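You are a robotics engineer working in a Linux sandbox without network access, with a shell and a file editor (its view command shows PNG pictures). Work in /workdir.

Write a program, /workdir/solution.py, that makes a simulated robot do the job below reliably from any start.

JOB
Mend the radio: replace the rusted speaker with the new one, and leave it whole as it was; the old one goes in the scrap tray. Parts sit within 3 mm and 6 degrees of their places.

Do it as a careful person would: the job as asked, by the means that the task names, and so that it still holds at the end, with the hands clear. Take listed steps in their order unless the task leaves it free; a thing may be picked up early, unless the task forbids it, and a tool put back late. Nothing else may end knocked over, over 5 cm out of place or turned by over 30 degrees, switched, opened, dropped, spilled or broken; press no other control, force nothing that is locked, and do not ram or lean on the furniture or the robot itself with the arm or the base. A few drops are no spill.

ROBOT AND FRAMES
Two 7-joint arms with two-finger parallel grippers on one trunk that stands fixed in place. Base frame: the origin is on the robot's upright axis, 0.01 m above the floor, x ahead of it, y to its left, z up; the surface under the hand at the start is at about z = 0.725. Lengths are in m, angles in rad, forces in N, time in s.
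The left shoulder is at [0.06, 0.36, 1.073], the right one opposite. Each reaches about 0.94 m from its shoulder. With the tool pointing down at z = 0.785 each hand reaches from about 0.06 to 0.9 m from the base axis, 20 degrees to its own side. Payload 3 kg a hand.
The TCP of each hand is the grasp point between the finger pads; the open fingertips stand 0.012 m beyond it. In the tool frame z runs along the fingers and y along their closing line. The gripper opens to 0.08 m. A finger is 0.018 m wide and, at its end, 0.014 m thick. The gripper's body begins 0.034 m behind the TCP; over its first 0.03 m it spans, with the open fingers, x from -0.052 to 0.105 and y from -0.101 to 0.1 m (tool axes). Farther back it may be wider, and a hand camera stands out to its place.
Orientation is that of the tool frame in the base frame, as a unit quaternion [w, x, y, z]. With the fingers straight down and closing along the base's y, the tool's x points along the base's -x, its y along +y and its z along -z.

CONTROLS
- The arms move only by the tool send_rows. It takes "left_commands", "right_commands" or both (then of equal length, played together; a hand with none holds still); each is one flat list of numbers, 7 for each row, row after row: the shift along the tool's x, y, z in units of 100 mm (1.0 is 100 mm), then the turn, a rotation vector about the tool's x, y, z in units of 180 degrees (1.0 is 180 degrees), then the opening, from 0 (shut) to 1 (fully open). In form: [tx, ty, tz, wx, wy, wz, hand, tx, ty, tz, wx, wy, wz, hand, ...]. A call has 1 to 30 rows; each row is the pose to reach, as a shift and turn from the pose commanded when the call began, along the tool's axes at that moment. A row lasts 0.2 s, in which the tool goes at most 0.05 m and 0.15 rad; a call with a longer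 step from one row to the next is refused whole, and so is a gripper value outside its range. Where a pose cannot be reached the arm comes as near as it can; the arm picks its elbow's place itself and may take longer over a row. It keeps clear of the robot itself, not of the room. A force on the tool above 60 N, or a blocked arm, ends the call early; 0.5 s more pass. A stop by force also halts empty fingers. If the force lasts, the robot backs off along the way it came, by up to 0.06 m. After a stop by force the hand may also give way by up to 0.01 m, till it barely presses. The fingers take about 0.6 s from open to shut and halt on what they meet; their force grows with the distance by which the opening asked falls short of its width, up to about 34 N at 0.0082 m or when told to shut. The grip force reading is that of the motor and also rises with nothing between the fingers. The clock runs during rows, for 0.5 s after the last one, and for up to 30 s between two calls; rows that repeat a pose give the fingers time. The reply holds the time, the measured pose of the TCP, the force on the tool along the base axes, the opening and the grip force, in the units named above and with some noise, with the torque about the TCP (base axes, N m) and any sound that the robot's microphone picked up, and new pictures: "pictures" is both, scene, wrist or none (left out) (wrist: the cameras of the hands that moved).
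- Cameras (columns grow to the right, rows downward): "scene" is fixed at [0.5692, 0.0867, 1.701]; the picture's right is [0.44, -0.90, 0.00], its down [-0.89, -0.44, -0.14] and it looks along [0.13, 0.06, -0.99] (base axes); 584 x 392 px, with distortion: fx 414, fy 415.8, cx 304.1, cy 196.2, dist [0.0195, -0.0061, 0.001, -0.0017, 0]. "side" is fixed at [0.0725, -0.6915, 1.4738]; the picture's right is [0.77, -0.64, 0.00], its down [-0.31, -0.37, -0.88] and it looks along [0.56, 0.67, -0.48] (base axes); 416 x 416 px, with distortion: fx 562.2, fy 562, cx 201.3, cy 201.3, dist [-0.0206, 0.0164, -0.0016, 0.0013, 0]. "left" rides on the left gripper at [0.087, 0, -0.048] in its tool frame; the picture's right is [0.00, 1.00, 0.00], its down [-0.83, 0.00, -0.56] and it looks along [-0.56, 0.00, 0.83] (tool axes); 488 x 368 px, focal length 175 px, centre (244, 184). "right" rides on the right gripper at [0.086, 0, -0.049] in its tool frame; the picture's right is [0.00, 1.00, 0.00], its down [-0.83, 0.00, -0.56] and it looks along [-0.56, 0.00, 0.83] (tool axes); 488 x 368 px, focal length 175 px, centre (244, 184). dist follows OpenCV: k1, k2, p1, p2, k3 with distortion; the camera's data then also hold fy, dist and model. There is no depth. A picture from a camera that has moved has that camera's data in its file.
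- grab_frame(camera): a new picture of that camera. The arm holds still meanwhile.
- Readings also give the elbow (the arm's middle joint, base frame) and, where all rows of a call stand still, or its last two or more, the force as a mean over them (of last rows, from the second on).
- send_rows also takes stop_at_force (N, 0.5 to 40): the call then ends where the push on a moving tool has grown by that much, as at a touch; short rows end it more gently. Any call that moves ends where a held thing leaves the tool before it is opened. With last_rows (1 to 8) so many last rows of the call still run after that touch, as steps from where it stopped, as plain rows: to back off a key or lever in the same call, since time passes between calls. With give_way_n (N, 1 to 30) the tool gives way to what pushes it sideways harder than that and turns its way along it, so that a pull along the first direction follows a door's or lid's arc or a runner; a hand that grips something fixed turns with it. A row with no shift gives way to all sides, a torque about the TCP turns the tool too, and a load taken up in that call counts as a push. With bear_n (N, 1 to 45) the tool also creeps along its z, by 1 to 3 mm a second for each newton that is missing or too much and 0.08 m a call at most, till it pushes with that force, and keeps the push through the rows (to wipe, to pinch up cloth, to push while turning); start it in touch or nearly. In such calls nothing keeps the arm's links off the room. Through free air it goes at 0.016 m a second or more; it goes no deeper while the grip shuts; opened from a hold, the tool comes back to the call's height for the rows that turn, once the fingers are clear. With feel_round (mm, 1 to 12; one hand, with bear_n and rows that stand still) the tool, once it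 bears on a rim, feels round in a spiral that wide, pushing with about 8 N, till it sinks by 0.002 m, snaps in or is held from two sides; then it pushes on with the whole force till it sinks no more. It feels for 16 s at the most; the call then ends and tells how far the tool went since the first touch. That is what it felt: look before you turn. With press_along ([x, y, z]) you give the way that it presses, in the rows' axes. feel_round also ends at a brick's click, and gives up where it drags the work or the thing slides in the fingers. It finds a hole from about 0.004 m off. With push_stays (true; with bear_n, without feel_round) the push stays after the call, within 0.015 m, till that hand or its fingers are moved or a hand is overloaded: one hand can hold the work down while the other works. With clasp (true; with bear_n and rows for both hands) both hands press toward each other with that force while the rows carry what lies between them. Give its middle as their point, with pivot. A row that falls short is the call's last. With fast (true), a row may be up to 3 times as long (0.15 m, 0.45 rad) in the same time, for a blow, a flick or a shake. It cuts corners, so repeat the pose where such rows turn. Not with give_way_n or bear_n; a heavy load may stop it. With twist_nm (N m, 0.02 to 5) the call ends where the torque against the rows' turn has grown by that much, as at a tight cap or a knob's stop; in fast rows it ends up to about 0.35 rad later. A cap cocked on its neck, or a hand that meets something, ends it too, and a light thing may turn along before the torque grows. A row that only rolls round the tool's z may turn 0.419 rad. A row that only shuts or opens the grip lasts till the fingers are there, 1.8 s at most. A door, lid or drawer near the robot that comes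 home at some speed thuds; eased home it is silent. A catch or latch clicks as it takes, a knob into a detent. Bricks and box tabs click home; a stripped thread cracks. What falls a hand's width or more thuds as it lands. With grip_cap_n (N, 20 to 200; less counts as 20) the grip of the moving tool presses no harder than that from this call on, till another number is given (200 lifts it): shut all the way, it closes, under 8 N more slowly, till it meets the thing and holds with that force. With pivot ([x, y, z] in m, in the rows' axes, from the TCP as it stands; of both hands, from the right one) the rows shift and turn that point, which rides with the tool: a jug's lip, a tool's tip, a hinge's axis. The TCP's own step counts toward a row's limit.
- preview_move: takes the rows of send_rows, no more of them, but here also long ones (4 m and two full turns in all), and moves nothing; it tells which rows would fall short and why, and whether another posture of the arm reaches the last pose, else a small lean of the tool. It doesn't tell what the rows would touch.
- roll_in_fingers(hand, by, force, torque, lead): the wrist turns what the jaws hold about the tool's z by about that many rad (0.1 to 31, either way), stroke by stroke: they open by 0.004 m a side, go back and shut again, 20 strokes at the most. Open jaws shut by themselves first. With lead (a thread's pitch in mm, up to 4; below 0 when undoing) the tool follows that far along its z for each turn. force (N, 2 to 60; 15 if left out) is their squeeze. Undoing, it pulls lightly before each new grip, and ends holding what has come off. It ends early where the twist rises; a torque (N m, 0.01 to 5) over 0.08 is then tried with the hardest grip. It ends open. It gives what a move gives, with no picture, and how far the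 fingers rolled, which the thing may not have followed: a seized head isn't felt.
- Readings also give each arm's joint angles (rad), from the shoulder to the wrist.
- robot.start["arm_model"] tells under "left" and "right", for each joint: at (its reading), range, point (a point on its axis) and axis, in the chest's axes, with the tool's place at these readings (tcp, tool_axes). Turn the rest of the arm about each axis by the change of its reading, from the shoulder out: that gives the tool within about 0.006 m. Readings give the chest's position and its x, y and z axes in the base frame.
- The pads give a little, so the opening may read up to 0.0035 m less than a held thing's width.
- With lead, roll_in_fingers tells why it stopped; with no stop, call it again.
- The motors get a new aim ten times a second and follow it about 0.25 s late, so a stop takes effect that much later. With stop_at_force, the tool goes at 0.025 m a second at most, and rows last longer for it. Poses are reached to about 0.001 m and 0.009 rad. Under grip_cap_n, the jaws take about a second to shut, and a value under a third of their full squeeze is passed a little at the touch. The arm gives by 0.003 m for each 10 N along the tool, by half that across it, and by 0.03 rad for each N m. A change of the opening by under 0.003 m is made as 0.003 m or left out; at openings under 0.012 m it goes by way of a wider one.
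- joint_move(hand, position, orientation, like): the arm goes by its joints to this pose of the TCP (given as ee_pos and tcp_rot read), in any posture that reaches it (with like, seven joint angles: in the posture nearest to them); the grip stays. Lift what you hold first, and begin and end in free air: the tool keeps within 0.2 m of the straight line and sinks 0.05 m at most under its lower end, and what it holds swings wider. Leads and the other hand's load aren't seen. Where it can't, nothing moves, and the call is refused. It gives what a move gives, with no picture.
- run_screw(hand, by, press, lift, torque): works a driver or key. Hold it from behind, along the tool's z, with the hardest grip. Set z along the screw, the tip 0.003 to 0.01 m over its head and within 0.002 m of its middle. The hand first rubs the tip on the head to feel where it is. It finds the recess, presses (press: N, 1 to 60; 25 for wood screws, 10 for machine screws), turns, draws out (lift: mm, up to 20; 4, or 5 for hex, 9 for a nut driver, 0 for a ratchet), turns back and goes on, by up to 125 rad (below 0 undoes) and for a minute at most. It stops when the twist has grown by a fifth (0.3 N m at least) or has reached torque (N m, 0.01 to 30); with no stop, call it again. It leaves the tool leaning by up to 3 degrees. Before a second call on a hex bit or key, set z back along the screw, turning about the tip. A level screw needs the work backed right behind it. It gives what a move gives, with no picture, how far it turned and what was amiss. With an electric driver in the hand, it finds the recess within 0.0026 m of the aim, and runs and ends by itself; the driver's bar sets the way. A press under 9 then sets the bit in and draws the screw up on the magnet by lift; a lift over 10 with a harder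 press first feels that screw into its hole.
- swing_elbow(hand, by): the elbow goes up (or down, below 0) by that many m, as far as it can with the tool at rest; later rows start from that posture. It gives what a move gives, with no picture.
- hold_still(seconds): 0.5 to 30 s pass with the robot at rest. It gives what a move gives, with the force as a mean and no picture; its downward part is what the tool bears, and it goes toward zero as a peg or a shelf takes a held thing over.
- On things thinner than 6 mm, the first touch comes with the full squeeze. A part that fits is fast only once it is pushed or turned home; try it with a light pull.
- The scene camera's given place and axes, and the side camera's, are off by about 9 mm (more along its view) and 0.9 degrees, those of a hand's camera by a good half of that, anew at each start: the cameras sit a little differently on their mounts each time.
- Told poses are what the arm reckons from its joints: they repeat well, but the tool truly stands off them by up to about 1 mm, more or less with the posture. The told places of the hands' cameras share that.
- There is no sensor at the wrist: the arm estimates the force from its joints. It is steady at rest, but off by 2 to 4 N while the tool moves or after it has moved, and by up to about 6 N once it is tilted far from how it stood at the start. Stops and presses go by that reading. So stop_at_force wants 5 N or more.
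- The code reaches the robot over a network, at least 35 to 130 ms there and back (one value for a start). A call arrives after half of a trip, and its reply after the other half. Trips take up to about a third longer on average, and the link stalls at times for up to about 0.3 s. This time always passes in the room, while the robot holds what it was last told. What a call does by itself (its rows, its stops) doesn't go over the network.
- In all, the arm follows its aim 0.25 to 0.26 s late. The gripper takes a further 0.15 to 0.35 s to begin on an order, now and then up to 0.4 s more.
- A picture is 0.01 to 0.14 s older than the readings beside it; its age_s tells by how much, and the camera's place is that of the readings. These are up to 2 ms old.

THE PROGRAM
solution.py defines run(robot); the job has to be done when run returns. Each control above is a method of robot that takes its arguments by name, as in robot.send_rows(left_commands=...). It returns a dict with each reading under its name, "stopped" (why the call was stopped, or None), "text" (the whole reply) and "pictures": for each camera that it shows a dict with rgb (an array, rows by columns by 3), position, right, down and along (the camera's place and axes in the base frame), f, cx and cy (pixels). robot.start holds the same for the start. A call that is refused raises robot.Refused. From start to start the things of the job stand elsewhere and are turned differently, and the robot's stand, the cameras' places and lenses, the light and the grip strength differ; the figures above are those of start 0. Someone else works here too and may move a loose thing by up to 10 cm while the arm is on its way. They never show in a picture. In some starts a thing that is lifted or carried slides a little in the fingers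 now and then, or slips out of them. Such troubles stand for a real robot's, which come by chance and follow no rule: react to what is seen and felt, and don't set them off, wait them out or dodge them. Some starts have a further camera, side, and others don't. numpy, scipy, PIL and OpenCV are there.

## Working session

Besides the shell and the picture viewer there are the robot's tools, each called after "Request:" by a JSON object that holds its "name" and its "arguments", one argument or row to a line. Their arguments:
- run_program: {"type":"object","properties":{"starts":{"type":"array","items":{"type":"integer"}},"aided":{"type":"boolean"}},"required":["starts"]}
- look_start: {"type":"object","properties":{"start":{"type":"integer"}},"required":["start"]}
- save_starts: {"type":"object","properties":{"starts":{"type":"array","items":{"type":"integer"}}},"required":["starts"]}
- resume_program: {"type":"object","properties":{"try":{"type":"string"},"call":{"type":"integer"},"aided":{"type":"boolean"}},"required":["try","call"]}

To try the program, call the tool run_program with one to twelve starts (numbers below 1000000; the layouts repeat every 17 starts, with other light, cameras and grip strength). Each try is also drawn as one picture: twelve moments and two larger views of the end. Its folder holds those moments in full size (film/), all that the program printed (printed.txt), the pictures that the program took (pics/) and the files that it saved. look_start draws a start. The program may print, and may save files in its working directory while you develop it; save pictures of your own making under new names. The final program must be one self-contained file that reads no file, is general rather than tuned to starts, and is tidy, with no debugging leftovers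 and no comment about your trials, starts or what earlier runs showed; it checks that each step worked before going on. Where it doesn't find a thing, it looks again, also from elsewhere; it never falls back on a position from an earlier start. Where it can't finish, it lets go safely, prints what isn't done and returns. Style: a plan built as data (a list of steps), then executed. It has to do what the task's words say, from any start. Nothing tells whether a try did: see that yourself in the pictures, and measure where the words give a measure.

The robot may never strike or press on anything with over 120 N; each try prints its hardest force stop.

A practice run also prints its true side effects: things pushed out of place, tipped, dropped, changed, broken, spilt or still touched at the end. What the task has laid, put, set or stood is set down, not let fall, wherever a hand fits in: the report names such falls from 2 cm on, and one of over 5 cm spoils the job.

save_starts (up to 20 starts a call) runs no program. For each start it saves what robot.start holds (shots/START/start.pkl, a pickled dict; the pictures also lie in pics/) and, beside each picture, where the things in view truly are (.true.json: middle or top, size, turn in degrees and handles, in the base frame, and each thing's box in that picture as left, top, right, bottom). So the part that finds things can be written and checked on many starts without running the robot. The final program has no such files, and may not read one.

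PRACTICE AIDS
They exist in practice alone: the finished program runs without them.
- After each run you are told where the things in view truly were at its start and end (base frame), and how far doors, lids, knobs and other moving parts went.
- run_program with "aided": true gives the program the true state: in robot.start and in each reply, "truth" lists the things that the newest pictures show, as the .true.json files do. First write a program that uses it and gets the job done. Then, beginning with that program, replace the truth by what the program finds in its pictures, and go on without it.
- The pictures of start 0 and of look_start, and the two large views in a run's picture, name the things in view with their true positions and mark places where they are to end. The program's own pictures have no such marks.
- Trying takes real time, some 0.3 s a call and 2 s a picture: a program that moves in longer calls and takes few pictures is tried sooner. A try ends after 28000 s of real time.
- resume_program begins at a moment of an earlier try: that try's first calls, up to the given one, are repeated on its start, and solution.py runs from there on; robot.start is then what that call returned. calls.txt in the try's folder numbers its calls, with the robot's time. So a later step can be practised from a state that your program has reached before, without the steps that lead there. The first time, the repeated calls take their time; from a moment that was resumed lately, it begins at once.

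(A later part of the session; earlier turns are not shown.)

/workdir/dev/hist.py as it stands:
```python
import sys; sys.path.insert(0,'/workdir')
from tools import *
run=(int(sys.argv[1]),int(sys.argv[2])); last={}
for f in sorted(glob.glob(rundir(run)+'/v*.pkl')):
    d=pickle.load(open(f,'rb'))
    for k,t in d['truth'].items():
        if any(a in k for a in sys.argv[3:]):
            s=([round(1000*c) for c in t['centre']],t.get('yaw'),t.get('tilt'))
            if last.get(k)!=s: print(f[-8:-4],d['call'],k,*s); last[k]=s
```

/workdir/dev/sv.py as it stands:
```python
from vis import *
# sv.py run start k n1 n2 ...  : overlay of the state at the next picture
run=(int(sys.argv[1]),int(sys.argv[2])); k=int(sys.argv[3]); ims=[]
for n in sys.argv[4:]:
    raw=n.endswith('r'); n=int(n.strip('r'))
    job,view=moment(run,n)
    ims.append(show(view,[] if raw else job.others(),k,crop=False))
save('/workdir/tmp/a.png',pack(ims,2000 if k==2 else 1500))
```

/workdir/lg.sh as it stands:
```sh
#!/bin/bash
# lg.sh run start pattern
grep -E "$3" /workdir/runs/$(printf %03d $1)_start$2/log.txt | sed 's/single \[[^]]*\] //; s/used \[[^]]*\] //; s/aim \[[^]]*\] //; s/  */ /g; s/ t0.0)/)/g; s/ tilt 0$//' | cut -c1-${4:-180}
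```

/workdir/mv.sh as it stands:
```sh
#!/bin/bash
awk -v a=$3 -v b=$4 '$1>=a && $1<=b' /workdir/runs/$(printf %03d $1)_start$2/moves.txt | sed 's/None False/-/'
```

Request:
{"name": "run_program", "arguments": {
  "starts": [103,104,106,108,109,110,111,114],
  "aided": true
}}

```text
start 103: the program ran to its end; ended at 244 s after 153 calls; force stops 0; side effects: mend case was pushed out of place; picture: runs/029_start103/film.png
truly, at the start (base frame, m): new speaker middle [0.667, 0.008, 0.735], turned -93.0 degrees; radio chassis middle [0.81, 0.151, 0.775], turned -96.0 degrees; flat battery pack middle [0.808, 0.129, 0.776], turned -96.0 degrees; belt clip middle [0.813, 0.184, 0.79], turned -96.0 degrees; scrap tray top [0.733, 0.38, 0.733], turned -96.0 degrees; scrap tray middle [0.733, 0.38, 0.741], turned -96.0 degrees; radio housing middle [0.814, 0.2, 0.764], turned -96.0 degrees
truly, at the end (base frame, m): new speaker middle [0.691, 0.279, 0.735], turned -93.0 degrees; radio chassis middle [0.703, 0.088, 0.767], turned -95.0 degrees; flat battery pack middle [0.701, 0.066, 0.77], turned -94.0 degrees; belt clip middle [0.628, 0.288, 0.735], turned -96.0 degrees; scrap tray top [0.733, 0.38, 0.733], turned -96.0 degrees; log book middle [0.587, -0.319, 0.738], turned -92.0 degrees; scrap tray middle [0.733, 0.38, 0.741], turned -96.0 degrees; yellow t-shirt middle [0.763, -0.466, 0.734], its own corners (two of the hem, then the upper outer ends) [[1.001, -0.209, 0.731], [0.951, -0.705, 0.731], [0.603, -0.819, 0.732], [0.94, -0.185, 0.732]], the middle of its top edge [0.888, -0.566, 0.735], 61% lying open
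[107] take out battery: stopped in row 7 (right hand): the held thing left the tool; the commanded pose is now the measured one
[123] take out battery: the battery is not to be seen
[137] take out battery: the battery is not to be seen
[151] take out battery: the battery is not to be seen
[153] Not done: take out battery, take out chassis, take out can, take out board, take out ring, scrap old speaker, put in new speaker, put in ring, put in 
calls 153 pics 42 sim 244 real 190

start 104: the program ran to its end; ended at 701 s after 472 calls; force stops 0; side effects: none; picture: runs/029_start104/film.png
truly, at the start (base frame, m): new speaker middle [0.824, -0.044, 0.743], turned -110.0 degrees; radio chassis middle [0.807, 0.122, 0.784], turned -99.0 degrees; flat battery pack middle [0.803, 0.098, 0.786], turned -99.0 degrees; belt clip middle [0.812, 0.156, 0.8], turned -99.0 degrees; scrap tray top [0.742, 0.355, 0.74], turned -99.0 degrees; scrap tray middle [0.742, 0.355, 0.747], turned -99.0 degrees; log book middle [0.558, -0.335, 0.745], turned -95.0 degrees; radio housing middle [0.814, 0.173, 0.773], turned -99.0 degrees
truly, at the end (base frame, m): new speaker middle [0.803, 0.093, 0.753], turned -112.0 degrees; radio chassis middle [0.808, 0.122, 0.784], turned -99.0 degrees; flat battery pack middle [0.804, 0.099, 0.786], turned -99.0 degrees; belt clip middle [0.813, 0.156, 0.8], turned -99.0 degrees; rusted speaker middle [0.744, 0.357, 0.747], turned -90.0 degrees; scrap tray top [0.742, 0.355, 0.74], turned -99.0 degrees; log book middle [0.558, -0.335, 0.745], turned -95.0 degrees; scrap tray middle [0.742, 0.355, 0.747], turned -99.0 degrees; yellow t-shirt middle [0.725, -0.492, 0.741], its own corners (two of the hem, then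 the upper outer ends) [[0.977, -0.249, 0.738], [0.899, -0.741, 0.738], [0.545, -0.835, 0.739], [0.917, -0.221, 0.739]], the middle of its top edge [0.843, -0.599, 0.742], 61% lying open
[472] The radio is mended.
calls 472 pics 80 sim 701 real 542

start 106: the program ran to its end; ended at 1639 s after 1178 calls; force stops 0; side effects: none; picture: runs/029_start106/film.png
truly, at the start (base frame, m): new speaker middle [0.659, 0.029, 0.749], turned -80.0 degrees; radio chassis middle [0.808, 0.168, 0.793], turned -96.0 degrees; flat battery pack middle [0.805, 0.143, 0.794], turned -96.0 degrees; belt clip middle [0.811, 0.203, 0.809], turned -96.0 degrees; scrap tray top [0.73, 0.397, 0.747], turned -96.0 degrees; scrap tray middle [0.73, 0.397, 0.754], turned -96.0 degrees
truly, at the end (base frame, m): new speaker middle [0.805, 0.137, 0.76], turned -82.0 degrees; radio chassis middle [0.808, 0.168, 0.793], turned -96.0 degrees; flat battery pack middle [0.805, 0.143, 0.794], turned -96.0 degrees; belt clip middle [0.812, 0.204, 0.809], turned -96.0 degrees; rusted speaker middle [0.73, 0.397, 0.753], turned -90.0 degrees; scrap tray top [0.73, 0.397, 0.747], turned -96.0 degrees; log book middle [0.584, -0.302, 0.751], turned -92.0 degrees; scrap tray middle [0.73, 0.397, 0.754], turned -96.0 degrees; yellow t-shirt middle [0.759, -0.45, 0.747], its own corners (two of the hem, then the upper outer ends) [[0.998, -0.194, 0.744], [0.947, -0.689, 0.744], [0.598, -0.802, 0.745], [0.936, -0.169, 0.745]], the middle of its top edge [0.884, -0.55, 0.748], 61% lying open; radio housing middle [0.813, 0.222, 0.78], turned -96.0 degrees
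4]
[510] lower_into can False touch at [-0.72  0.82  9.19 -0.11 -0.05 -0.09]
[533] lower_into can False touch at [ 1.74 -0.83  9.16 -0.11 -0.04 -0.09]
[539] lower_into can False touch at [-0.77 -0.92  9.34 -0.11 -0.06 -0.18]
[560] lower_into can False touch at [ 2.01  0.62  9.25 -0.33 -0.26 -0.21]
[560] put in can: the can does not go in
[569] lower_into can False touch at [ 1.04 -0.25  9.22  0.01 -0.03 -0.2 ]
[575] lower_into can False touch at [ 0.81 -0.25  9.07  0.02 -0.04 -0.38]
[620] lower_into can False touch at [ 0.74 -0.64  9.5  -0.21 -0.36 -0.2 ]
[627] lower_into can False touch at [ 0.06 -0.16  9.36 -0.1  -0.03  0.11]
[671] put in can: the can cannot be gripped squarely
[701] lower_into can False touch at [ 2.06 -0.24  9.21 -0.12 -0.04 -0.23]
[707] lower_into can False touch at [ 0.89  0.44  9.42 -0.12 -0.06 -0.24]
[727] lower_into can False touch at [ 1.1  -0.94  9.33  0.23 -0.12  0.11]
[735] lower_into can False touch at [-1.02 -0.83  9.4   0.   -0.15  0.1 ]
[754] lower_into can False touch at [ 2.18 -0.66  9.54 -0.23 -0.03  0.04]
[762] lower_into can False touch at [-0.36  0.45  9.58 -0.23 -0.05  0.  ]
[784] lower_into can False touch at [ 2.08 -1.74  9.15 -0.23  0.09  0.13]
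[791] lower_into can False touch at [-0.3  -0.75  9.32 -0.22 -0.04  0.09]
[811] lower_into can False touch at [ 1.35  0.72  9.28  0.02 -0.25 -0.27]
[817] lower_into can False touch at [-0.33 -0.38  9.26 -0.22 -0.06 -0.25]
[851] lower_into can False touch at [ 0.94 -0.12  9.13 -0.11  0.19 -0.03]
[861] lower_into can False touch at [ 1.17 -0.09  9.23  0.37 -0.27 -0.02]
[883] lower_into can False touch at [-0.71  0.02  9.15 -0.12 -0.03 -0.32]
[883] put in can: the can does not go in
[894] lower_into can False touch at [ 1.64  0.5   9.34  0.1   0.18 -0.21]
[902] lower_into can False touch at [0.2  0.4  9.3  0.33 0.17 0.18]
[923] lower_into can False touch at [ 0.22 -1.49  9.23  0.01 -0.14  0.1 ]
[929] lower_into can False touch at [-1.42 -0.45  9.22  0.01 -0.17 -0.02]
[949] lower_into can False touch at [ 2.59 -0.72  9.23  0.23  0.01  0.03]
[958] lower_into can False touch at [-0.39  1.52  8.78  0.12  0.   -0.1 ]
[994] lower_into can False touch at [ 1.73 -0.71  9.09  0.01 -0.13  0.23]
[1001] lower_into can False touch at [-1.09 -1.54  9.1   0.01 -0.16 -0.22]
[1143] lower_into radio False touch at [ 0.04 -0.21 14.06 -0.12  0.04 -0.25]
[1152] lower_into radio False touch at [ 1.22 -0.31 14.79 -0.07  0.04  0.24]
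[1178] The radio is mended.
calls 1178 pics 208 sim 1639 real 1335

start 108: the program ran to its end; ended at 659 s after 397 calls; force stops 0; side effects: none; picture: runs/029_start108/film.png
truly, at the start (base frame, m): new speaker middle [0.673, 0.032, 0.736], turned -96.0 degrees; radio chassis middle [0.81, 0.239, 0.778], turned -91.0 degrees; flat battery pack middle [0.81, 0.215, 0.78], turned -91.0 degrees; belt clip middle [0.811, 0.274, 0.795], turned -91.0 degrees; scrap tray top [0.714, 0.46, 0.734], turned -91.0 degrees; log book middle [0.627, -0.248, 0.739], turned -87.0 degrees; scrap tray middle [0.714, 0.46, 0.74], turned -91.0 degrees
truly, at the end (base frame, m): new speaker middle [0.81, 0.208, 0.747], turned -93.0 degrees; radio chassis middle [0.811, 0.239, 0.778], turned -91.0 degrees; flat battery pack middle [0.81, 0.215, 0.78], turned -91.0 degrees; belt clip middle [0.811, 0.274, 0.795], turned -91.0 degrees; rusted speaker middle [0.714, 0.46, 0.74], turned -84.0 degrees; scrap tray top [0.715, 0.461, 0.734], turned -91.0 degrees; log book middle [0.627, -0.248, 0.739], turned -87.0 degrees; scrap tray middle [0.715, 0.461, 0.74], turned -91.0 degrees; radio housing middle [0.81, 0.291, 0.767], turned -91.0 degrees; yellow t-shirt middle [0.814, -0.38, 0.734], its own corners (two of the hem, then the upper outer ends) [[1.03, -0.105, 0.731], [1.021, -0.603, 0.731], [0.683, -0.745, 0.733], [0.967, -0.086, 0.733]], the middle of its top edge [0.946, -0.47, 0.736], 61% lying open
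[361] radio to holder: stopped in row 4 (left hand): the held thing left the tool; the commanded pose is now the measured one
[374] radio to holder: stopped in row 9 (left hand): the held thing left the tool; the commanded pose is now the measured one
[397] The radio is mended.
calls 397 pics 78 sim 658 real 514

start 109: the program ran to its end; ended at 499 s after 296 calls; force stops 0; side effects: mend case was pushed out of place; picture: runs/029_start109/film.png
truly, at the start (base frame, m): new speaker middle [0.752, -0.012, 0.747], turned -73.0 degrees; radio chassis middle [0.812, 0.209, 0.792], turned -92.0 degrees; flat battery pack middle [0.811, 0.184, 0.793], turned -92.0 degrees; belt clip middle [0.813, 0.246, 0.809], turned -92.0 degrees; scrap tray top [0.719, 0.433, 0.744], turned -92.0 degrees; log book middle [0.62, -0.274, 0.748], turned -88.0 degrees; scrap tray middle [0.719, 0.433, 0.751], turned -92.0 degrees
truly, at the end (base frame, m): new speaker middle [0.676, 0.086, 0.75], turned -69.0 degrees; speaker retainer middle [0.67, 0.141, 0.753], turned 157.0 degrees; circuit board middle [0.735, 0.59, 0.746], turned -92.0 degrees; shield can middle [0.653, 0.32, 0.746], turned -93.0 degrees; radio chassis middle [0.646, 0.631, 0.75], turned -92.0 degrees; flat battery pack middle [0.683, -0.034, 0.749], turned -92.0 degrees; belt clip middle [0.631, 0.479, 0.746], turned -93.0 degrees; rusted speaker middle [0.721, 0.433, 0.751], turned -90.0 degrees; scrap tray top [0.719, 0.433, 0.744], turned -92.0 degrees; radio housing middle [0.671, 0.173, 0.771], turned -88.0 degrees; log book middle [0.62, -0.274, 0.748], turned -88.0 degrees; scrap tray middle [0.719, 0.433, 0.751], turned -92.0 degrees; yellow t-shirt middle [0.806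, -0.41, 0.745], its own corners (two of the hem, then the upper outer ends) [[1.026, -0.138, 0.742], [1.009, -0.636, 0.742], [0.669, -0.773, 0.743], [0.963, -0.118, 0.743]], the middle of its top edge [0.936, -0.502, 0.746], 61% lying open; radio service leaflet middle [1.103, 0.249, 0.868], turned -94.0 degrees
[252] put in ring: stopped in row 27 (left hand): the held thing left the tool; the commanded pose is now the measured one
[262] still v49 ring False e0.00 c0.00 
[266] put in ring: the hand met something above the ring
[273] still v52 ring False e0.00 c0.00 
[277] put in ring: the hand met something above the ring
[285] still v55 ring False e0.00 c0.00 
[290] still v57 ring False e0.00 c0.00 
[294] put in ring: the hand met something above the ring
[296] Not done: put in ring, put in board, put in can, put in chassis, put in battery, put in clip, radio to holder, clear hands
calls 296 pics 58 sim 499 real 380

start 110: the program ran to its end; ended at 636 s after 399 calls; force stops 0; side effects: none; picture: runs/029_start110/film.png
truly, at the start (base frame, m): new speaker middle [0.626, -0.054, 0.75], turned -77.0 degrees; radio chassis middle [0.792, 0.16, 0.793], turned -97.0 degrees; flat battery pack middle [0.79, 0.135, 0.794], turned -97.0 degrees; belt clip middle [0.797, 0.195, 0.809], turned -97.0 degrees; scrap tray top [0.718, 0.39, 0.747], turned -97.0 degrees; log book middle [0.562, -0.307, 0.752], turned -93.0 degrees; scrap tray middle [0.718, 0.39, 0.754], turned -97.0 degrees
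truly, at the end (base frame, m): new speaker middle [0.79, 0.13, 0.761], turned -77.0 degrees; radio chassis middle [0.793, 0.16, 0.793], turned -97.0 degrees; flat battery pack middle [0.79, 0.135, 0.794], turned -97.0 degrees; belt clip middle [0.797, 0.195, 0.809], turned -97.0 degrees; rusted speaker middle [0.718, 0.389, 0.754], turned -90.0 degrees; scrap tray top [0.719, 0.39, 0.747], turned -97.0 degrees; log book middle [0.562, -0.307, 0.752], turned -93.0 degrees; scrap tray middle [0.719, 0.39, 0.754], turned -97.0 degrees; yellow t-shirt middle [0.736, -0.457, 0.748], its own corners (two of the hem, then the upper outer ends) [[0.978, -0.204, 0.745], [0.92, -0.699, 0.745], [0.57, -0.807, 0.746], [0.917, -0.178, 0.746]], the middle of its top edge [0.859, -0.559, 0.749], 61% lying open; radio housing middle [0.798, 0.213, 0.781], turned -97.0 degrees
[399] The radio is mended.
calls 399 pics 73 sim 636 real 508

start 111: the program ran to its end; ended at 939 s after 599 calls; force stops 0; side effects: none; picture: runs/029_start111/film.png
truly, at the start (base frame, m): new speaker middle [0.715, -0.094, 0.747], turned -84.0 degrees; radio chassis middle [0.816, 0.146, 0.79], turned -98.0 degrees; flat battery pack middle [0.813, 0.122, 0.791], turned -98.0 degrees; belt clip middle [0.821, 0.181, 0.806], turned -98.0 degrees; scrap tray top [0.746, 0.377, 0.745], turned -98.0 degrees; log book middle [0.578, -0.316, 0.75], turned -94.0 degrees
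truly, at the end (base frame, m): new speaker middle [0.812, 0.116, 0.758], turned -87.0 degrees; radio chassis middle [0.816, 0.146, 0.79], turned -97.0 degrees; flat battery pack middle [0.813, 0.122, 0.791], turned -97.0 degrees; belt clip middle [0.821, 0.181, 0.806], turned -97.0 degrees; rusted speaker middle [0.755, 0.375, 0.752], turned -90.0 degrees; scrap tray top [0.746, 0.377, 0.745], turned -98.0 degrees; radio housing middle [0.822, 0.198, 0.778], turned -97.0 degrees; log book middle [0.578, -0.316, 0.75], turned -94.0 degrees; scrap tray middle [0.746, 0.377, 0.753], turned -98.0 degrees; radio service leaflet middle [1.029, 0.214, 0.866], turned -81.0 degrees; yellow t-shirt middle [0.749, -0.469, 0.746], its own corners (two of the hem, then the upper outer ends) [[0.995, -0.221, 0.743], [0.929, -0.714, 0.743], [0.577, -0.817, 0.744], [0.934, -0.194, 0.744]], the middle of its top edge [0.87, -0.574, 0.747], 61% lying open
[348] still v62 battery False e0.00 c0.00 TRUE d[-75.1  46.9   0.6] yaw-1.5 tilt 0
[456] radio to holder: the radio is not in its holder
[513] radio to holder: the radio is not in its holder
[555] radio to holder: the radio is not in its holder
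[597] radio to holder: the radio is not in its holder
[599] Not done: radio to holder, clear hands
calls 599 pics 110 sim 939 real 758

start 114: the program ran to its end; ended at 418 s after 255 calls; force stops 0; side effects: mend case was pushed out of place; picture: runs/029_start114/film.png
truly, at the start (base frame, m): new speaker middle [0.651, 0.037, 0.742], turned -125.0 degrees; radio chassis middle [0.79, 0.207, 0.787], turned -92.0 degrees; flat battery pack middle [0.789, 0.181, 0.789], turned -92.0 degrees; belt clip middle [0.791, 0.245, 0.805], turned -92.0 degrees; scrap tray top [0.698, 0.431, 0.739], turned -92.0 degrees; log book middle [0.599, -0.277, 0.744], turned -88.0 degrees; scrap tray middle [0.698, 0.431, 0.746], turned -92.0 degrees
truly, at the end (base frame, m): new speaker middle [0.644, 0.328, 0.742], turned -107.0 degrees; speaker retainer middle [0.671, 0.09, 0.751], turned -94.0 degrees; shield can middle [0.594, 0.264, 0.741], turned -92.0 degrees; radio chassis middle [0.654, 0.587, 0.746], turned -92.0 degrees; flat battery pack middle [0.617, -0.055, 0.744], turned -92.0 degrees; belt clip middle [0.605, 0.441, 0.742], turned -92.0 degrees; rusted speaker middle [0.671, 0.089, 0.748], turned -106.0 degrees; scrap tray top [0.698, 0.431, 0.739], turned -92.0 degrees; radio housing middle [0.671, 0.182, 0.766], turned -89.0 degrees; log book middle [0.599, -0.277, 0.744], turned -88.0 degrees; radio service leaflet middle [0.966, 0.214, 0.863], turned -101.0 degrees; scrap tray middle [0.698, 0.431, 0.746], turned -92.0 degrees; yellow t-shirt middle [0.784, -0.412, 0.74], its own corners (two of the hem, then the upper outer ends) [[1.004, -0.14, 0.737], [0.988, -0.638, 0.737], [0.648, -0.775, 0.738], [0.941, -0.12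, 0.738]], the middle of its top edge [0.915, -0.504, 0.741], 61% lying open
[30] still v13 new speaker False e0.00 c-0.01 TRUE d[-49.4 -21.9  -0. ] yaw+0.0 tilt 0
[41] make handy new speaker: stopped in row 4 (left hand): the held thing left the tool; the commanded pose is now the measured one
[221] take out ring: a finger met something beside the ring
[230] take out ring: a finger met something beside the ring
[242] take out ring: a finger met something beside the ring
[253] take out ring: a finger met something beside the ring
[255] Not done: take out ring, scrap old speaker, put in new speaker, put in ring, put in board, put in can, put in chassis, put in battery, put in clip, ra
calls 255 pics 47 sim 418 real 347
```

```bash
cd /workdir && for s in 103 104 106 108 109 110 111 114; do echo $s $(./lg.sh 29 $s 'TABLE' | awk '{print $3,$NF}') $(./lg.sh 29 $s 'POP|bear' | awk '{print $4}'); done; echo; ./mv.sh 29 103 96 109; ./lg.sh 29 103 'text' | tail -4; python3 dev/hist.py 29 103 battery | tail -3; echo; ./mv.sh 29 108 357 376;  python3 dev/hist.py 29 108 housing | tail -7
```

```text
103 729.9 [0.729] -2.2
104 736.6 [0.736] -10.4 -9.1 -12.0 40.7 25.1 17.7
106 742.3 [0.742] -25.5 -27.8 -4.3 1.8 40.5 40.3
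108 729.9 [0.73] -5.9 -5.0 -3.6 1.3 28.3 28.8
109 739.9 [0.74] -2.7 -11.8 -32.2
110 743.4 [0.743] -7.7 -21.9 -15.0 38.8 36.0 28.3
111 741.1 [0.741] -11.1 -12.4 -4.1 18.1 45.7 37.2
114 735.4 [0.735] -15.6 -29.0 -23.3

96 right open_to 2 - aim (701.6 90.6 782.4 y83.8 t35.0) pose (701.7 91.4 781.4 y83.7 t34.9) F -0 -1 0.0 w 52.3
97 left strain 4 - aim (705.2 121.9 786.8 y-96.2 t40.0) pose (706.3 122.4 791.7 y-95.9 t40.1) F -3 -1 12.0 w 0.0
98 left strain 1 - aim (704.7 121.8 785.4 y-96.2 t40.0) pose (706.3 122.4 791.7 y-96.0 t40.0) F -2 1 13.6 w 0.0
99 right strain 2 - aim (701.6 90.5 784.8 y83.8 t35.0) pose (701.7 91.3 781.4 y83.7 t34.9) F 4 2 -4.1 w 52.3
100 left strain 3 - aim (704.5 121.9 782.4 y-96.2 t40.0) pose (706.3 122.3 791.7 y-95.9 t40.1) F -4 -1 20.3 w 0.0
101 right strain 2 - aim (702.1 90.8 787.3 y83.8 t35.0) pose (701.7 91.3 781.4 y83.7 t34.9) F 0 -2 -12.0 w 52.3
102 left strain 4 - aim (704.0 121.8 777.6 y-96.2 t40.0) pose (707.1 122.2 791.4 y-95.9 t40.1) F -6 1 31.5 w 0.0
103 right strain 2 - aim (702.1 90.6 789.7 y83.8 t35.0) pose (702.8 92.4 790.8 y83.7 t35.3) F 0 -2 -3.0 w 52.3
104 right pull_off 1 - aim (701.7 91.4 790.8 y83.7 t34.9) pose (701.3 91.8 790.0 y83.8 t35.2) F -0 -0 -2.4 w 52.3
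105 left pull_off 9 - aim (705.1 122.0 823.5 y-96.2 t40.0) pose (706.1 122.3 823.6 y-95.9 t40.0) F 1 -2 -1.3 w 0.0
106 left stand_by 11 - aim (480.0 400.0 949.9 y-45.0 t0.0) pose (479.4 399.2 949.8 y-44.7 t0.2) F 1 -2 -0.6 w 0.0
108 right open_to 2 - aim (701.4 92.5 814.8 y83.8 t34.9) pose (701.6 92.3 814.8 y83.8 t34.9) F 1 0 0.5 w 0.0
109 left rise 1 - aim (480.0 400.0 949.9 y-45.0 t0.0) pose (479.5 398.4 949.3 y-44.8 t0.2) F 1 -1 -0.6 w 0.0
 76 text: ['heard: pop']
 103 text: ['heard: pop']
 107 text: ['stopped in row 7 (right hand): the held thing left the tool; the commanded pose is now the measured one']
v017 51 flat battery pack [697, 65, 769] -96.0 0
v023 85 flat battery pack [698, 65, 769] -96.0 0
v025 113 flat battery pack [701, 66, 770] -94.0 0

358 left rise 15 7 False aim (677.9 163.2 765.5 y-91.3 t0.0) pose (678.4 163.1 765.3 y-91.2 t0.3) F -1 0 0.7 w 78.5
359 left open_to 2 - aim (677.9 163.2 765.5 y-91.3 t0.0) pose (678.5 163.2 765.3 y-91.2 t0.3) F -0 0 0.7 w 62.5
360 left rise 5 - aim (677.9 163.2 783.5 y-91.3 t0.0) pose (678.7 162.7 782.8 y-91.3 t0.3) F -1 1 -4.2 w 62.5
362 left open_to 2 - aim (741.2 218.1 803.4 y-91.5 t0.4) pose (741.5 218.0 803.4 y-91.5 t0.2) F -1 0 1.5 w 0.0
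363 left rise 7 - aim (741.2 218.1 869.9 y-91.5 t0.4) pose (741.2 218.3 869.7 y-91.5 t0.2) F -0 0 0.4 w 0.0
364 right rise 1 - aim (480.0 -400.0 949.9 y45.0 t0.0) pose (478.6 -400.0 949.1 y45.5 t0.4) F 1 -1 0.3 w 48.1
365 left travel 15 - aim (736.6 176.6 907.3 y-0.0 t18.0) pose (736.5 176.8 907.8 y0.0 t18.2) F 1 1 1.1 w 79.9
367 left travel 17 - aim (714.1 203.9 835.5 y-108.6 t0.0) pose (714.3 203.8 835.6 y-108.6 t0.2) F -1 0 0.5 w 79.9
369 left poise 1 - aim (714.4 204.2 835.5 y-108.6 t0.0) pose (714.3 203.8 835.7 y-108.6 t0.2) F -0 0 0.6 w 79.9
370 left poise 6 9 False aim (714.4 204.2 808.6 y-108.6 t0.0) pose (714.2 204.3 808.3 y-108.6 t0.2) F -2 -0 1.8 w 79.9
372 left rise 15 7 False aim (714.4 204.2 765.5 y-108.6 t0.0) pose (714.5 204.3 766.0 y-108.6 t0.2) F 0 1 1.4 w 79.9
373 left open_to 2 - aim (714.4 204.2 765.5 y-108.6 t0.0) pose (714.5 204.3 765.9 y-108.6 t0.3) F -0 1 2.0 w 62.5
375 left open_to 2 - aim (714.3 204.5 804.9 y-108.6 t0.3) pose (714.5 204.6 804.9 y-108.6 t0.2) F -0 0 1.7 w 0.0
376 left rise 7 - aim (714.3 204.5 869.9 y-108.6 t0.3) pose (713.9 204.1 870.2 y-108.6 t0.2) F 0 -0 -1.6 w 0.0
v064 321 radio housing [678, 175, 759] -91.0 0
v065 330 radio housing [678, 174, 759] -91.0 0
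v069 354 radio housing [677, 174, 759] -91.0 0
v071 366 radio housing [717, 215, 759] -108.0 0
v074 379 radio housing [713, 223, 759] -106.0 0
v077 389 radio housing [810, 291, 799] -91.0 0
v078 396 radio housing [810, 291, 767] -91.0 0
```

```bash
cd /workdir && ./mv.sh 29 109 248 254; python3 dev/hist.py 29 109 retainer | tail -3; ./mv.sh 29 114 38 43;  python3 dev/hist.py 29 114 'new sp' | head -5; ./lg.sh 29 114 '^ *2[0-3][0-9] ' | tail -22; sed -n '107p' runs/029_start103/calls.txt | cut -c1-200
```

```text
249 left rise 4 7 False aim (644.6 751.8 755.6 y-2.4 t0.4) pose (645.3 751.6 754.5 y-2.5 t0.4) F 1 -0 -0.2 w 46.0
250 left open_to 2 - aim (644.6 751.8 755.6 y-2.4 t0.4) pose (645.2 751.7 754.3 y-2.5 t0.3) F 1 -0 -0.2 w 30.5
251 left rise 5 - aim (644.6 751.8 773.6 y-2.4 t0.4) pose (645.3 751.8 772.3 y-2.5 t0.3) F 1 1 -1.6 w 30.5
253 left open_to 2 - aim (675.5 87.5 831.1 y-2.3 t0.6) pose (675.3 87.4 831.1 y-2.3 t0.6) F 1 1 -0.3 w 0.0
254 left rise 5 - aim (675.5 87.5 879.9 y-2.3 t0.6) pose (676.1 88.0 880.1 y-2.3 t0.6) F 1 -0 -1.5 w 0.0
v053 275 speaker retainer [671, 142, 753] 153.0 180
v056 287 speaker retainer [669, 142, 753] 156.0 180
v058 292 speaker retainer [669, 142, 753] 157.0 180
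38 left rise 4 7 False aim (700.8 59.4 752.6 y-2.0 t0.0) pose (701.1 59.1 752.9 y-1.8 t0.1) F -0 -0 -1.0 w 38.4
39 left open_to 2 - aim (700.8 59.4 752.6 y-2.0 t0.0) pose (701.1 59.1 752.9 y-1.8 t0.1) F -0 -0 -0.8 w 21.9
40 left rise 5 - aim (700.8 59.4 770.6 y-2.0 t0.0) pose (700.6 59.3 770.4 y-1.8 t0.1) F -1 -2 -2.4 w 21.9
42 left open_to 2 - aim (686.2 128.8 779.6 y-1.8 t0.3) pose (686.3 129.0 779.5 y-1.8 t0.3) F 1 0 -0.3 w 0.0
43 left rise 10 - aim (686.2 128.8 875.4 y-1.8 t0.3) pose (686.2 128.7 875.1 y-1.8 t0.3) F 1 -0 -1.2 w 0.0
v001 2 new speaker [651, 37, 742] -125.0 0
v013 30 new speaker [701, 59, 742] -121.0 0
v017 46 new speaker [698, 82, 742] -107.0 0
v020 59 new speaker [644, 328, 742] -107.0 0
 201 track v37 radio True (672.8 126.3 735.4 y0.5) joint [ 0.2 -0.06 -0.05] e0.88 c0.72 e0.88 c0.74 TRUE d[-0.1 0.4 0.5] yaw-0.5
 201 track v37 board True (674.7 125.7 753.3 y2.0) joint [ 1.88 -0.57 1.51] e0.65 c0.68 e0.71 c0.73 TRUE d[ 1.7 -0.3 -2.1] yaw+1.0 tilt 2
 203 settle left 0 [ 0.45 -0.36 -0.16 -0.11 -0.23 0.08] spare 143
 204 still v38 board True e0.32 c0.62 TRUE d[ 1.7 -0.3 -2.1] yaw+1.0 tilt 2
 206 grasp board left (0, 3, 28.2, 0, 0) dw -0.6 off [ 1.14 -0.14 1.05]
 209 let_go board (635.9 760.7 735.4 y-1.9) held at [ 0. 0. -0.1 -0.01 0.11 -0. ] push -1.3
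 212 track v39 board True (635.0 760.8 735.4 y-1.8) joint [-0.93 -0.01 0.14] e0.89 c0.88 e0.91 c0.89 TRUE d[-0. -0.2 0. ] yaw+0.2
 212 == STEP take out ring t=361 real 309 cpu 13
 214 track v40 radio True (672.9 127.0 735.4 y0.6) joint [0.16 0.68 0.1 ] e0.82 c0.85 e0.85 c0.86 TRUE d[-0.1 1.1 0.5] yaw-0.4
 214 track v40 ring True (671.5 92.1 742.8 y0.6) joint [-1.74 -1.9 0. ] e0.56 c0.56 e0.54 c0.56 TRUE d[ 2.5 4.1 -3.1] yaw+0.0 tilt 11
 219 settle left 3 [ 0.16 -0.21 0.07 -0.23 -0. -0.12] spare 131
 220 still v41 ring True e0.55 c0.69 TRUE d[ 2.5 4.1 -4.1] yaw+0.0
 221 !! take out ring: a finger met something beside the ring
 225 track v42 radio True (672.9 127.0 735.4 y0.7) joint [0.01 0. 0.12] e0.87 c0.84 e0.87 c0.85 TRUE d[-0.2 1.1 0.5] yaw-0.3
 225 track v42 ring True (672.4 89.5 742.8 y0.7) joint [ 0.74 -2.62 -0. ] e0.74 c0.69 e0.72 c0.67 TRUE d[ 2.4 -0.5 -3.1] yaw+0.0 tilt 10
 228 settle left 1 [-0.29 -0.33 -0.53 -0.11 -0. 0.21] spare 130
 229 still v43 ring True e0.72 c0.65 TRUE d[ 2.4 -0.5 -3.1] yaw+0.0 tilt 10
 230 !! take out ring: a finger met something beside the ring
 234 track v44 radio True (672.9 126.7 735.4 y0.8) joint [-0.05 -0.24 0.06] e0.88 c0.86 e0.88 c0.86 TRUE d[-0.3 0.8 0.5] yaw-0.2
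 234 track v44 ring True (672.8 90.7 742.8 y0.8) joint [ 0.42 1.5 -0. ] e0.74 c0.65 e0.72 c0.68 TRUE d[ 2.8 0.7 -3.1] yaw+0.0 tilt 10
107 180.5 s send_rows
```

```bash
cd /workdir && ./mv.sh 29 114 155 184 | cut -c1-150; python3 dev/hist.py 29 114 housing board can | tail -14; cd dev; python3 sv.py 29 114 2 37r 41r
```

```text
155 left poise 1 - aim (671.2 180.9 832.2 y-91.9 t34.0) pose (672.3 180.2 833.4 y-91.8 t34.4) F 1 -0 -0.4 w 44.9
156 left poise 5 9 False aim (671.2 180.9 808.9 y-91.9 t34.0) pose (672.0 180.1 810.4 y-91.7 t34.4) F -2 -1 -0.1 w 44.9
157 left settle 1 - aim (670.8 181.3 808.2 y-92.0 t33.8) pose (672.2 180.1 809.9 y-91.8 t34.4) F -1 0 -0.2 w 44.9
158 left settle 1 - aim (670.2 181.7 807.7 y-92.0 t33.6) pose (670.8 180.9 809.0 y-91.8 t33.9) F -0 1 0.0 w 44.9
159 left rise 6 7 False aim (670.2 181.7 791.0 y-92.0 t33.6) pose (670.9 181.1 792.2 y-91.7 t33.9) F -0 -1 0.9 w 44.9
160 left open_to 2 - aim (670.2 181.7 791.0 y-92.0 t33.6) pose (670.9 181.2 792.4 y-91.7 t34.0) F -0 -1 0.0 w 29.2
161 right strain 4 - aim (672.1 144.3 786.5 y88.0 t35.8) pose (669.2 145.1 791.0 y88.4 t36.4) F -2 -0 7.5 w 51.9
162 right strain 2 - aim (671.8 144.2 783.5 y88.0 t35.8) pose (669.1 144.9 790.8 y88.3 t36.4) F -4 -2 12.9 w 51.9
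163 left strain 2 - aim (670.2 181.6 793.5 y-92.0 t33.6) pose (671.0 181.3 792.4 y-91.7 t34.0) F 2 1 -4.5 w 29.2
164 right strain 3 - aim (671.1 143.9 780.1 y88.0 t35.8) pose (669.3 144.9 790.5 y88.3 t36.5) F -4 -2 17.7 w 51.9
165 right strain 2 - aim (670.5 143.6 778.3 y88.0 t35.8) pose (669.3 144.9 790.4 y88.5 t36.5) F -5 -2 19.5 w 51.9
166 left strain 2 - aim (670.5 181.8 795.9 y-92.0 t33.6) pose (671.1 181.3 792.4 y-91.7 t34.0) F 4 1 -11.8 w 29.2
167 right strain 4 - aim (669.8 143.3 773.3 y88.0 t35.8) pose (669.4 145.1 789.9 y88.4 t36.7) F -5 -1 27.5 w 51.9
168 right strain 2 - aim (669.0 143.2 771.2 y88.0 t35.8) pose (669.4 145.1 789.8 y88.5 t36.8) F -4 -0 30.5 w 51.9
169 left strain 2 - aim (671.1 181.9 798.4 y-92.0 t33.6) pose (671.2 181.3 792.4 y-91.6 t33.9) F 4 -1 -16.4 w 29.2
170 right strain 3 - aim (668.5 143.2 767.6 y88.0 t35.8) pose (669.4 145.1 789.5 y88.3 t37.0) F -4 0 35.0 w 51.9
171 right strain 2 - aim (667.9 143.2 765.7 y88.0 t35.8) pose (669.5 145.0 789.2 y88.4 t36.9) F -5 -1 38.9 w 51.9
172 left strain 2 - aim (671.7 181.8 800.8 y-92.0 t33.6) pose (671.3 181.3 792.4 y-91.6 t33.9) F 3 1 -22.8 w 29.2
173 right strain 3 - aim (667.2 143.1 761.7 y88.0 t35.8) pose (669.4 145.0 789.0 y88.4 t36.9) F -5 -2 45.2 w 52.4
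174 right strain 2 - aim (666.4 142.8 760.0 y88.0 t35.8) pose (669.4 145.0 789.0 y88.3 t37.0) F -4 -1 46.5 w 52.4
175 right strain 1 - aim (665.9 142.7 758.7 y88.0 t35.8) pose (669.5 144.9 789.0 y88.4 t37.1) F -5 -1 49.8 w 52.4
176 left strain 2 - aim (672.1 181.9 803.3 y-92.0 t33.6) pose (671.3 180.6 795.3 y-91.7 t33.7) F 4 0 -23.3 w 29.4
177 left pull_off 3 - aim (670.9 181.2 795.3 y-91.7 t34.0) pose (671.4 180.8 794.8 y-91.6 t34.0) F 1 3 -8.9 w 29.2
178 right pull_off 11 - aim (670.0 144.9 821.8 y88.1 t36.0) pose (667.9 143.1 810.3 y88.4 t35.5) F 6 -2 -20.6 w 51.5
179 right stand_by 15 - aim (480.0 -400.0 955.4 y45.0 t0.0) pose (481.3 -400.5 955.0 y45.3 t0.5) F -1 3 -1.0 w 51.9
180 left rise 10 - aim (670.9 181.2 839.5 y-91.7 t34.0) pose (671.3 180.6 840.7 y-91.7 t34.3) F -2 -0 -2.4 w 29.6
181 left travel 20 - aim (653.7 643.8 783.9 y-91.9 t34.0) pose (653.5 642.9 781.3 y-91.7 t34.3) F -0 -0 -0.4 w 29.6
182 left rise 9 7 True aim (653.7 643.8 762.1 y-91.9 t34.0) pose (654.3 642.9 762.1 y-91.7 t34.3) F -2 2 -0.9 w 29.4
183 left open_to 2 - aim (653.7 643.8 762.1 y-91.9 t34.0) pose (654.2 643.1 762.2 y-91.7 t34.3) F -2 2 0.9 w 44.4
184 left rise 6 - aim (653.7 643.8 807.1 y-91.9 t34.0) pose (654.0 642.5 807.9 y-91.7 t34.2) F -0 -0 -0.5 w 44.4
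v003 5 radio housing [791, 263, 775] -92.0 0
v023 72 radio housing [669, 184, 766] -92.0 0
v029 113 radio housing [670, 185, 766] -92.0 0
v034 188 circuit board [673, 125, 761] -90.0 2
v034 188 shield can [673, 126, 763] -89.0 2
v034 188 radio housing [671, 182, 766] -89.0 0
v036 199 circuit board [673, 126, 761] -89.0 2
v036 199 shield can [594, 264, 741] -92.0 0
v039 212 circuit board [635, 761, 741] -92.0 0
```

View /workdir/tmp/a.png

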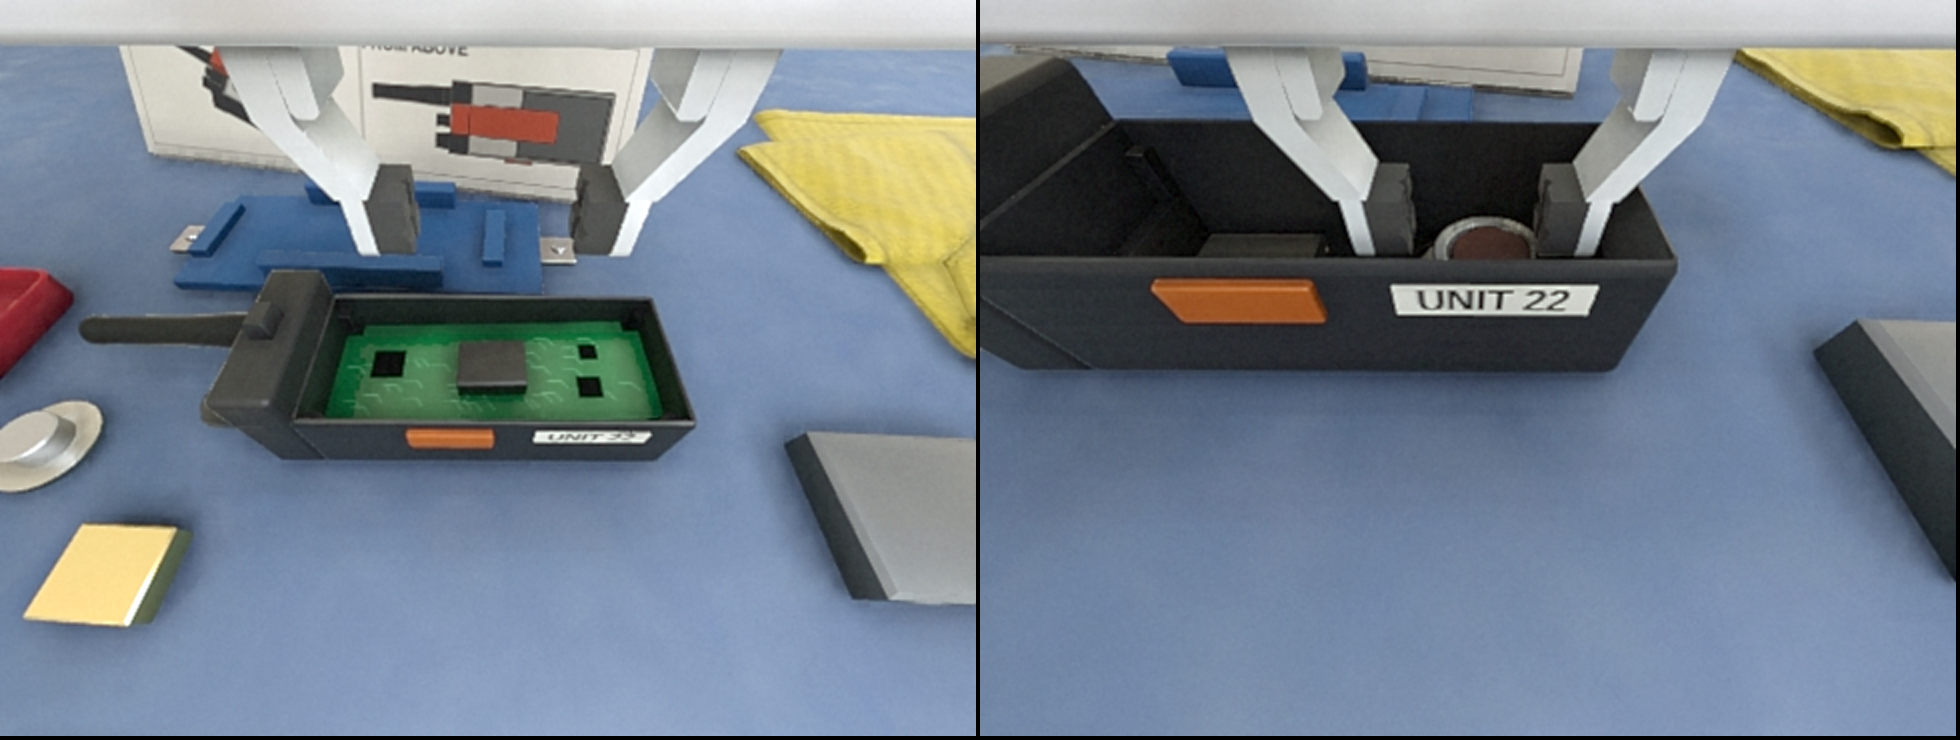

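```bash
cd /workdir && for s in 104 106 108 109 110 111; do echo == $s; grep -B1 -A1 -E 'pull_off' runs/029_start$s/moves.txt | tail -4 | head -3 | sed 's/None False/-/' ; done; grep -E 'right (rise|settle|touch)' runs/029_start114/moves.txt | tail -12 | head -9 | cut -c1-140; ls runs/029_start114/film; sed -n '176,179p' runs/029_start114/calls.txt
```

```text
== 104
156 left strain 2 - aim (701.1 151.9 796.7 y-98.9 t34.4) pose (701.3 153.3 794.2 y-99.0 t33.6) F 0 2 -9.7 w 27.1
157 left pull_off 1 - aim (701.2 152.5 794.2 y-99.1 t33.9) pose (701.4 153.2 794.1 y-99.1 t33.7) F 0 0 -7.4 w 27.1
158 right pull_off 9 - aim (695.8 116.9 819.7 y81.0 t36.0) pose (693.3 118.1 819.6 y81.4 t36.3) F 1 2 0.8 w 47.2
== 106
156 left strain 2 - aim (689.3 160.8 802.3 y-95.6 t34.0) pose (688.5 160.7 800.7 y-95.7 t33.7) F 3 2 -4.3 w 28.4
157 left pull_off 1 - aim (688.5 160.4 800.7 y-95.7 t34.2) pose (688.4 160.5 800.4 y-95.8 t34.0) F 1 1 -1.5 w 28.4
158 right pull_off 8 - aim (685.3 124.4 827.1 y84.4 t36.0) pose (687.2 123.0 826.2 y83.7 t36.3) F -0 1 0.1 w 49.6
== 108
138 left strain 2 - aim (679.2 169.8 788.9 y-91.0 t34.0) pose (678.2 169.2 788.6 y-91.0 t33.6) F -1 0 -1.8 w 27.5
139 left pull_off 1 - aim (678.5 169.3 788.6 y-90.9 t33.8) pose (678.2 169.1 788.8 y-90.9 t33.7) F 0 1 -0.8 w 27.5
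140 right pull_off 9 - aim (678.1 133.3 813.6 y89.0 t36.0) pose (675.0 134.3 813.5 y89.3 t36.0) F 0 -1 0.5 w 48.1
== 109
152 left strain 2 - aim (681.6 171.7 811.0 y-91.8 t34.0) pose (678.5 169.4 800.3 y-91.8 t33.6) F -4 1 -32.2 w 29.0
153 left pull_off 3 - aim (678.0 170.3 800.3 y-91.9 t34.1) pose (678.8 169.7 798.8 y-91.8 t34.7) F 2 1 -11.3 w 29.0
154 right pull_off 11 - aim (677.1 134.8 825.9 y88.2 t36.0) pose (676.6 134.2 825.7 y88.2 t36.0) F 2 -3 -1.1 w 51.0
== 110
132 left strain 2 - aim (683.7 176.6 805.5 y-97.0 t34.0) pose (684.0 174.8 802.7 y-97.1 t33.7) F 1 -2 -13.8 w 28.1
133 left pull_off 1 - aim (684.5 175.4 802.7 y-97.1 t34.0) pose (684.1 174.9 802.3 y-97.0 t33.8) F -4 3 -7.3 w 27.7
134 right pull_off 10 - aim (679.8 140.4 827.8 y83.0 t36.0) pose (680.1 139.9 827.2 y83.0 t35.9) F -0 -3 -0.3 w 48.6
== 111
145 left strain 2 - aim (701.1 152.6 799.7 y-97.5 t34.0) pose (699.4 150.7 798.5 y-97.4 t33.8) F 1 1 -4.1 w 27.3
146 left pull_off 1 - aim (698.9 151.3 798.5 y-97.3 t34.0) pose (699.0 150.7 798.4 y-97.1 t33.8) F 5 2 -3.0 w 27.3
147 right pull_off 8 - aim (694.7 115.8 824.6 y82.5 t36.0) pose (695.1 114.6 824.3 y82.1 t36.1) F -1 2 -3.0 w 47.9
125 right rise 6 7 False aim (671.6 131.4 792.3 y87.8 t34.8) pose (669.1 132.7 793.8 y88.2 t34.9) F 1 1 -1.6 w 76.0
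139 right rise 6 None False aim (669.1 132.5 829.1 y88.2 t34.9) pose (667.1 133.7 829.5 y88.8 t35.2) F 1 2 -4.5 w 59.8
141 right rise 8 7 True aim (621.0 -26.3 757.4 y88.1 t34.9) pose (619.5 -24.8 757.4 y88.3 t35.2) F -0 1 -2.7 w 59.8
143 right rise 6 None False aim (621.0 -26.3 802.4 y88.1 t34.9) pose (619.4 -25.9 802.3 y88.3 t35.2) F 1 1 -0.4 w 75.8
151 right touch_down 7 9 False aim (670.0 144.9 799.8 y88.1 t36.0) pose (666.9 145.6 800.2 y88.3 t36.2) F 0 0 0.1 w 51.9
152 right settle 1 None False aim (671.5 144.6 799.7 y88.0 t35.9) pose (668.9 145.8 799.3 y88.3 t36.2) F -1 1 0.2 w 51.9
153 right settle 1 None False aim (672.1 144.1 799.9 y88.0 t35.8) pose (669.6 144.7 800.5 y88.4 t36.2) F 0 1 -1.7 w 51.9
154 right rise 7 7 True aim (672.1 144.1 791.5 y88.0 t35.8) pose (669.2 144.9 791.5 y88.3 t36.2) F 0 1 -0.7 w 51.9
223 right rise 1 None False aim (480.0 -400.0 955.4 y45.0 t0.0) pose (481.3 -401.0 954.8 y45.3 t0.4) F 1 0 -0.9 w 51.9
00_0s.png
01_24s.png
02_50s.png
03_66s.png
04_90s.png
05_113s.png
06_148s.png
07_184s.png
08_230s.png
09_274s.png
10_343s.png
11_418s.png
176 292.0 s send_rows
177 293.2 s send_rows
178 296.1 s send_rows
179 299.7 s send_rows
```

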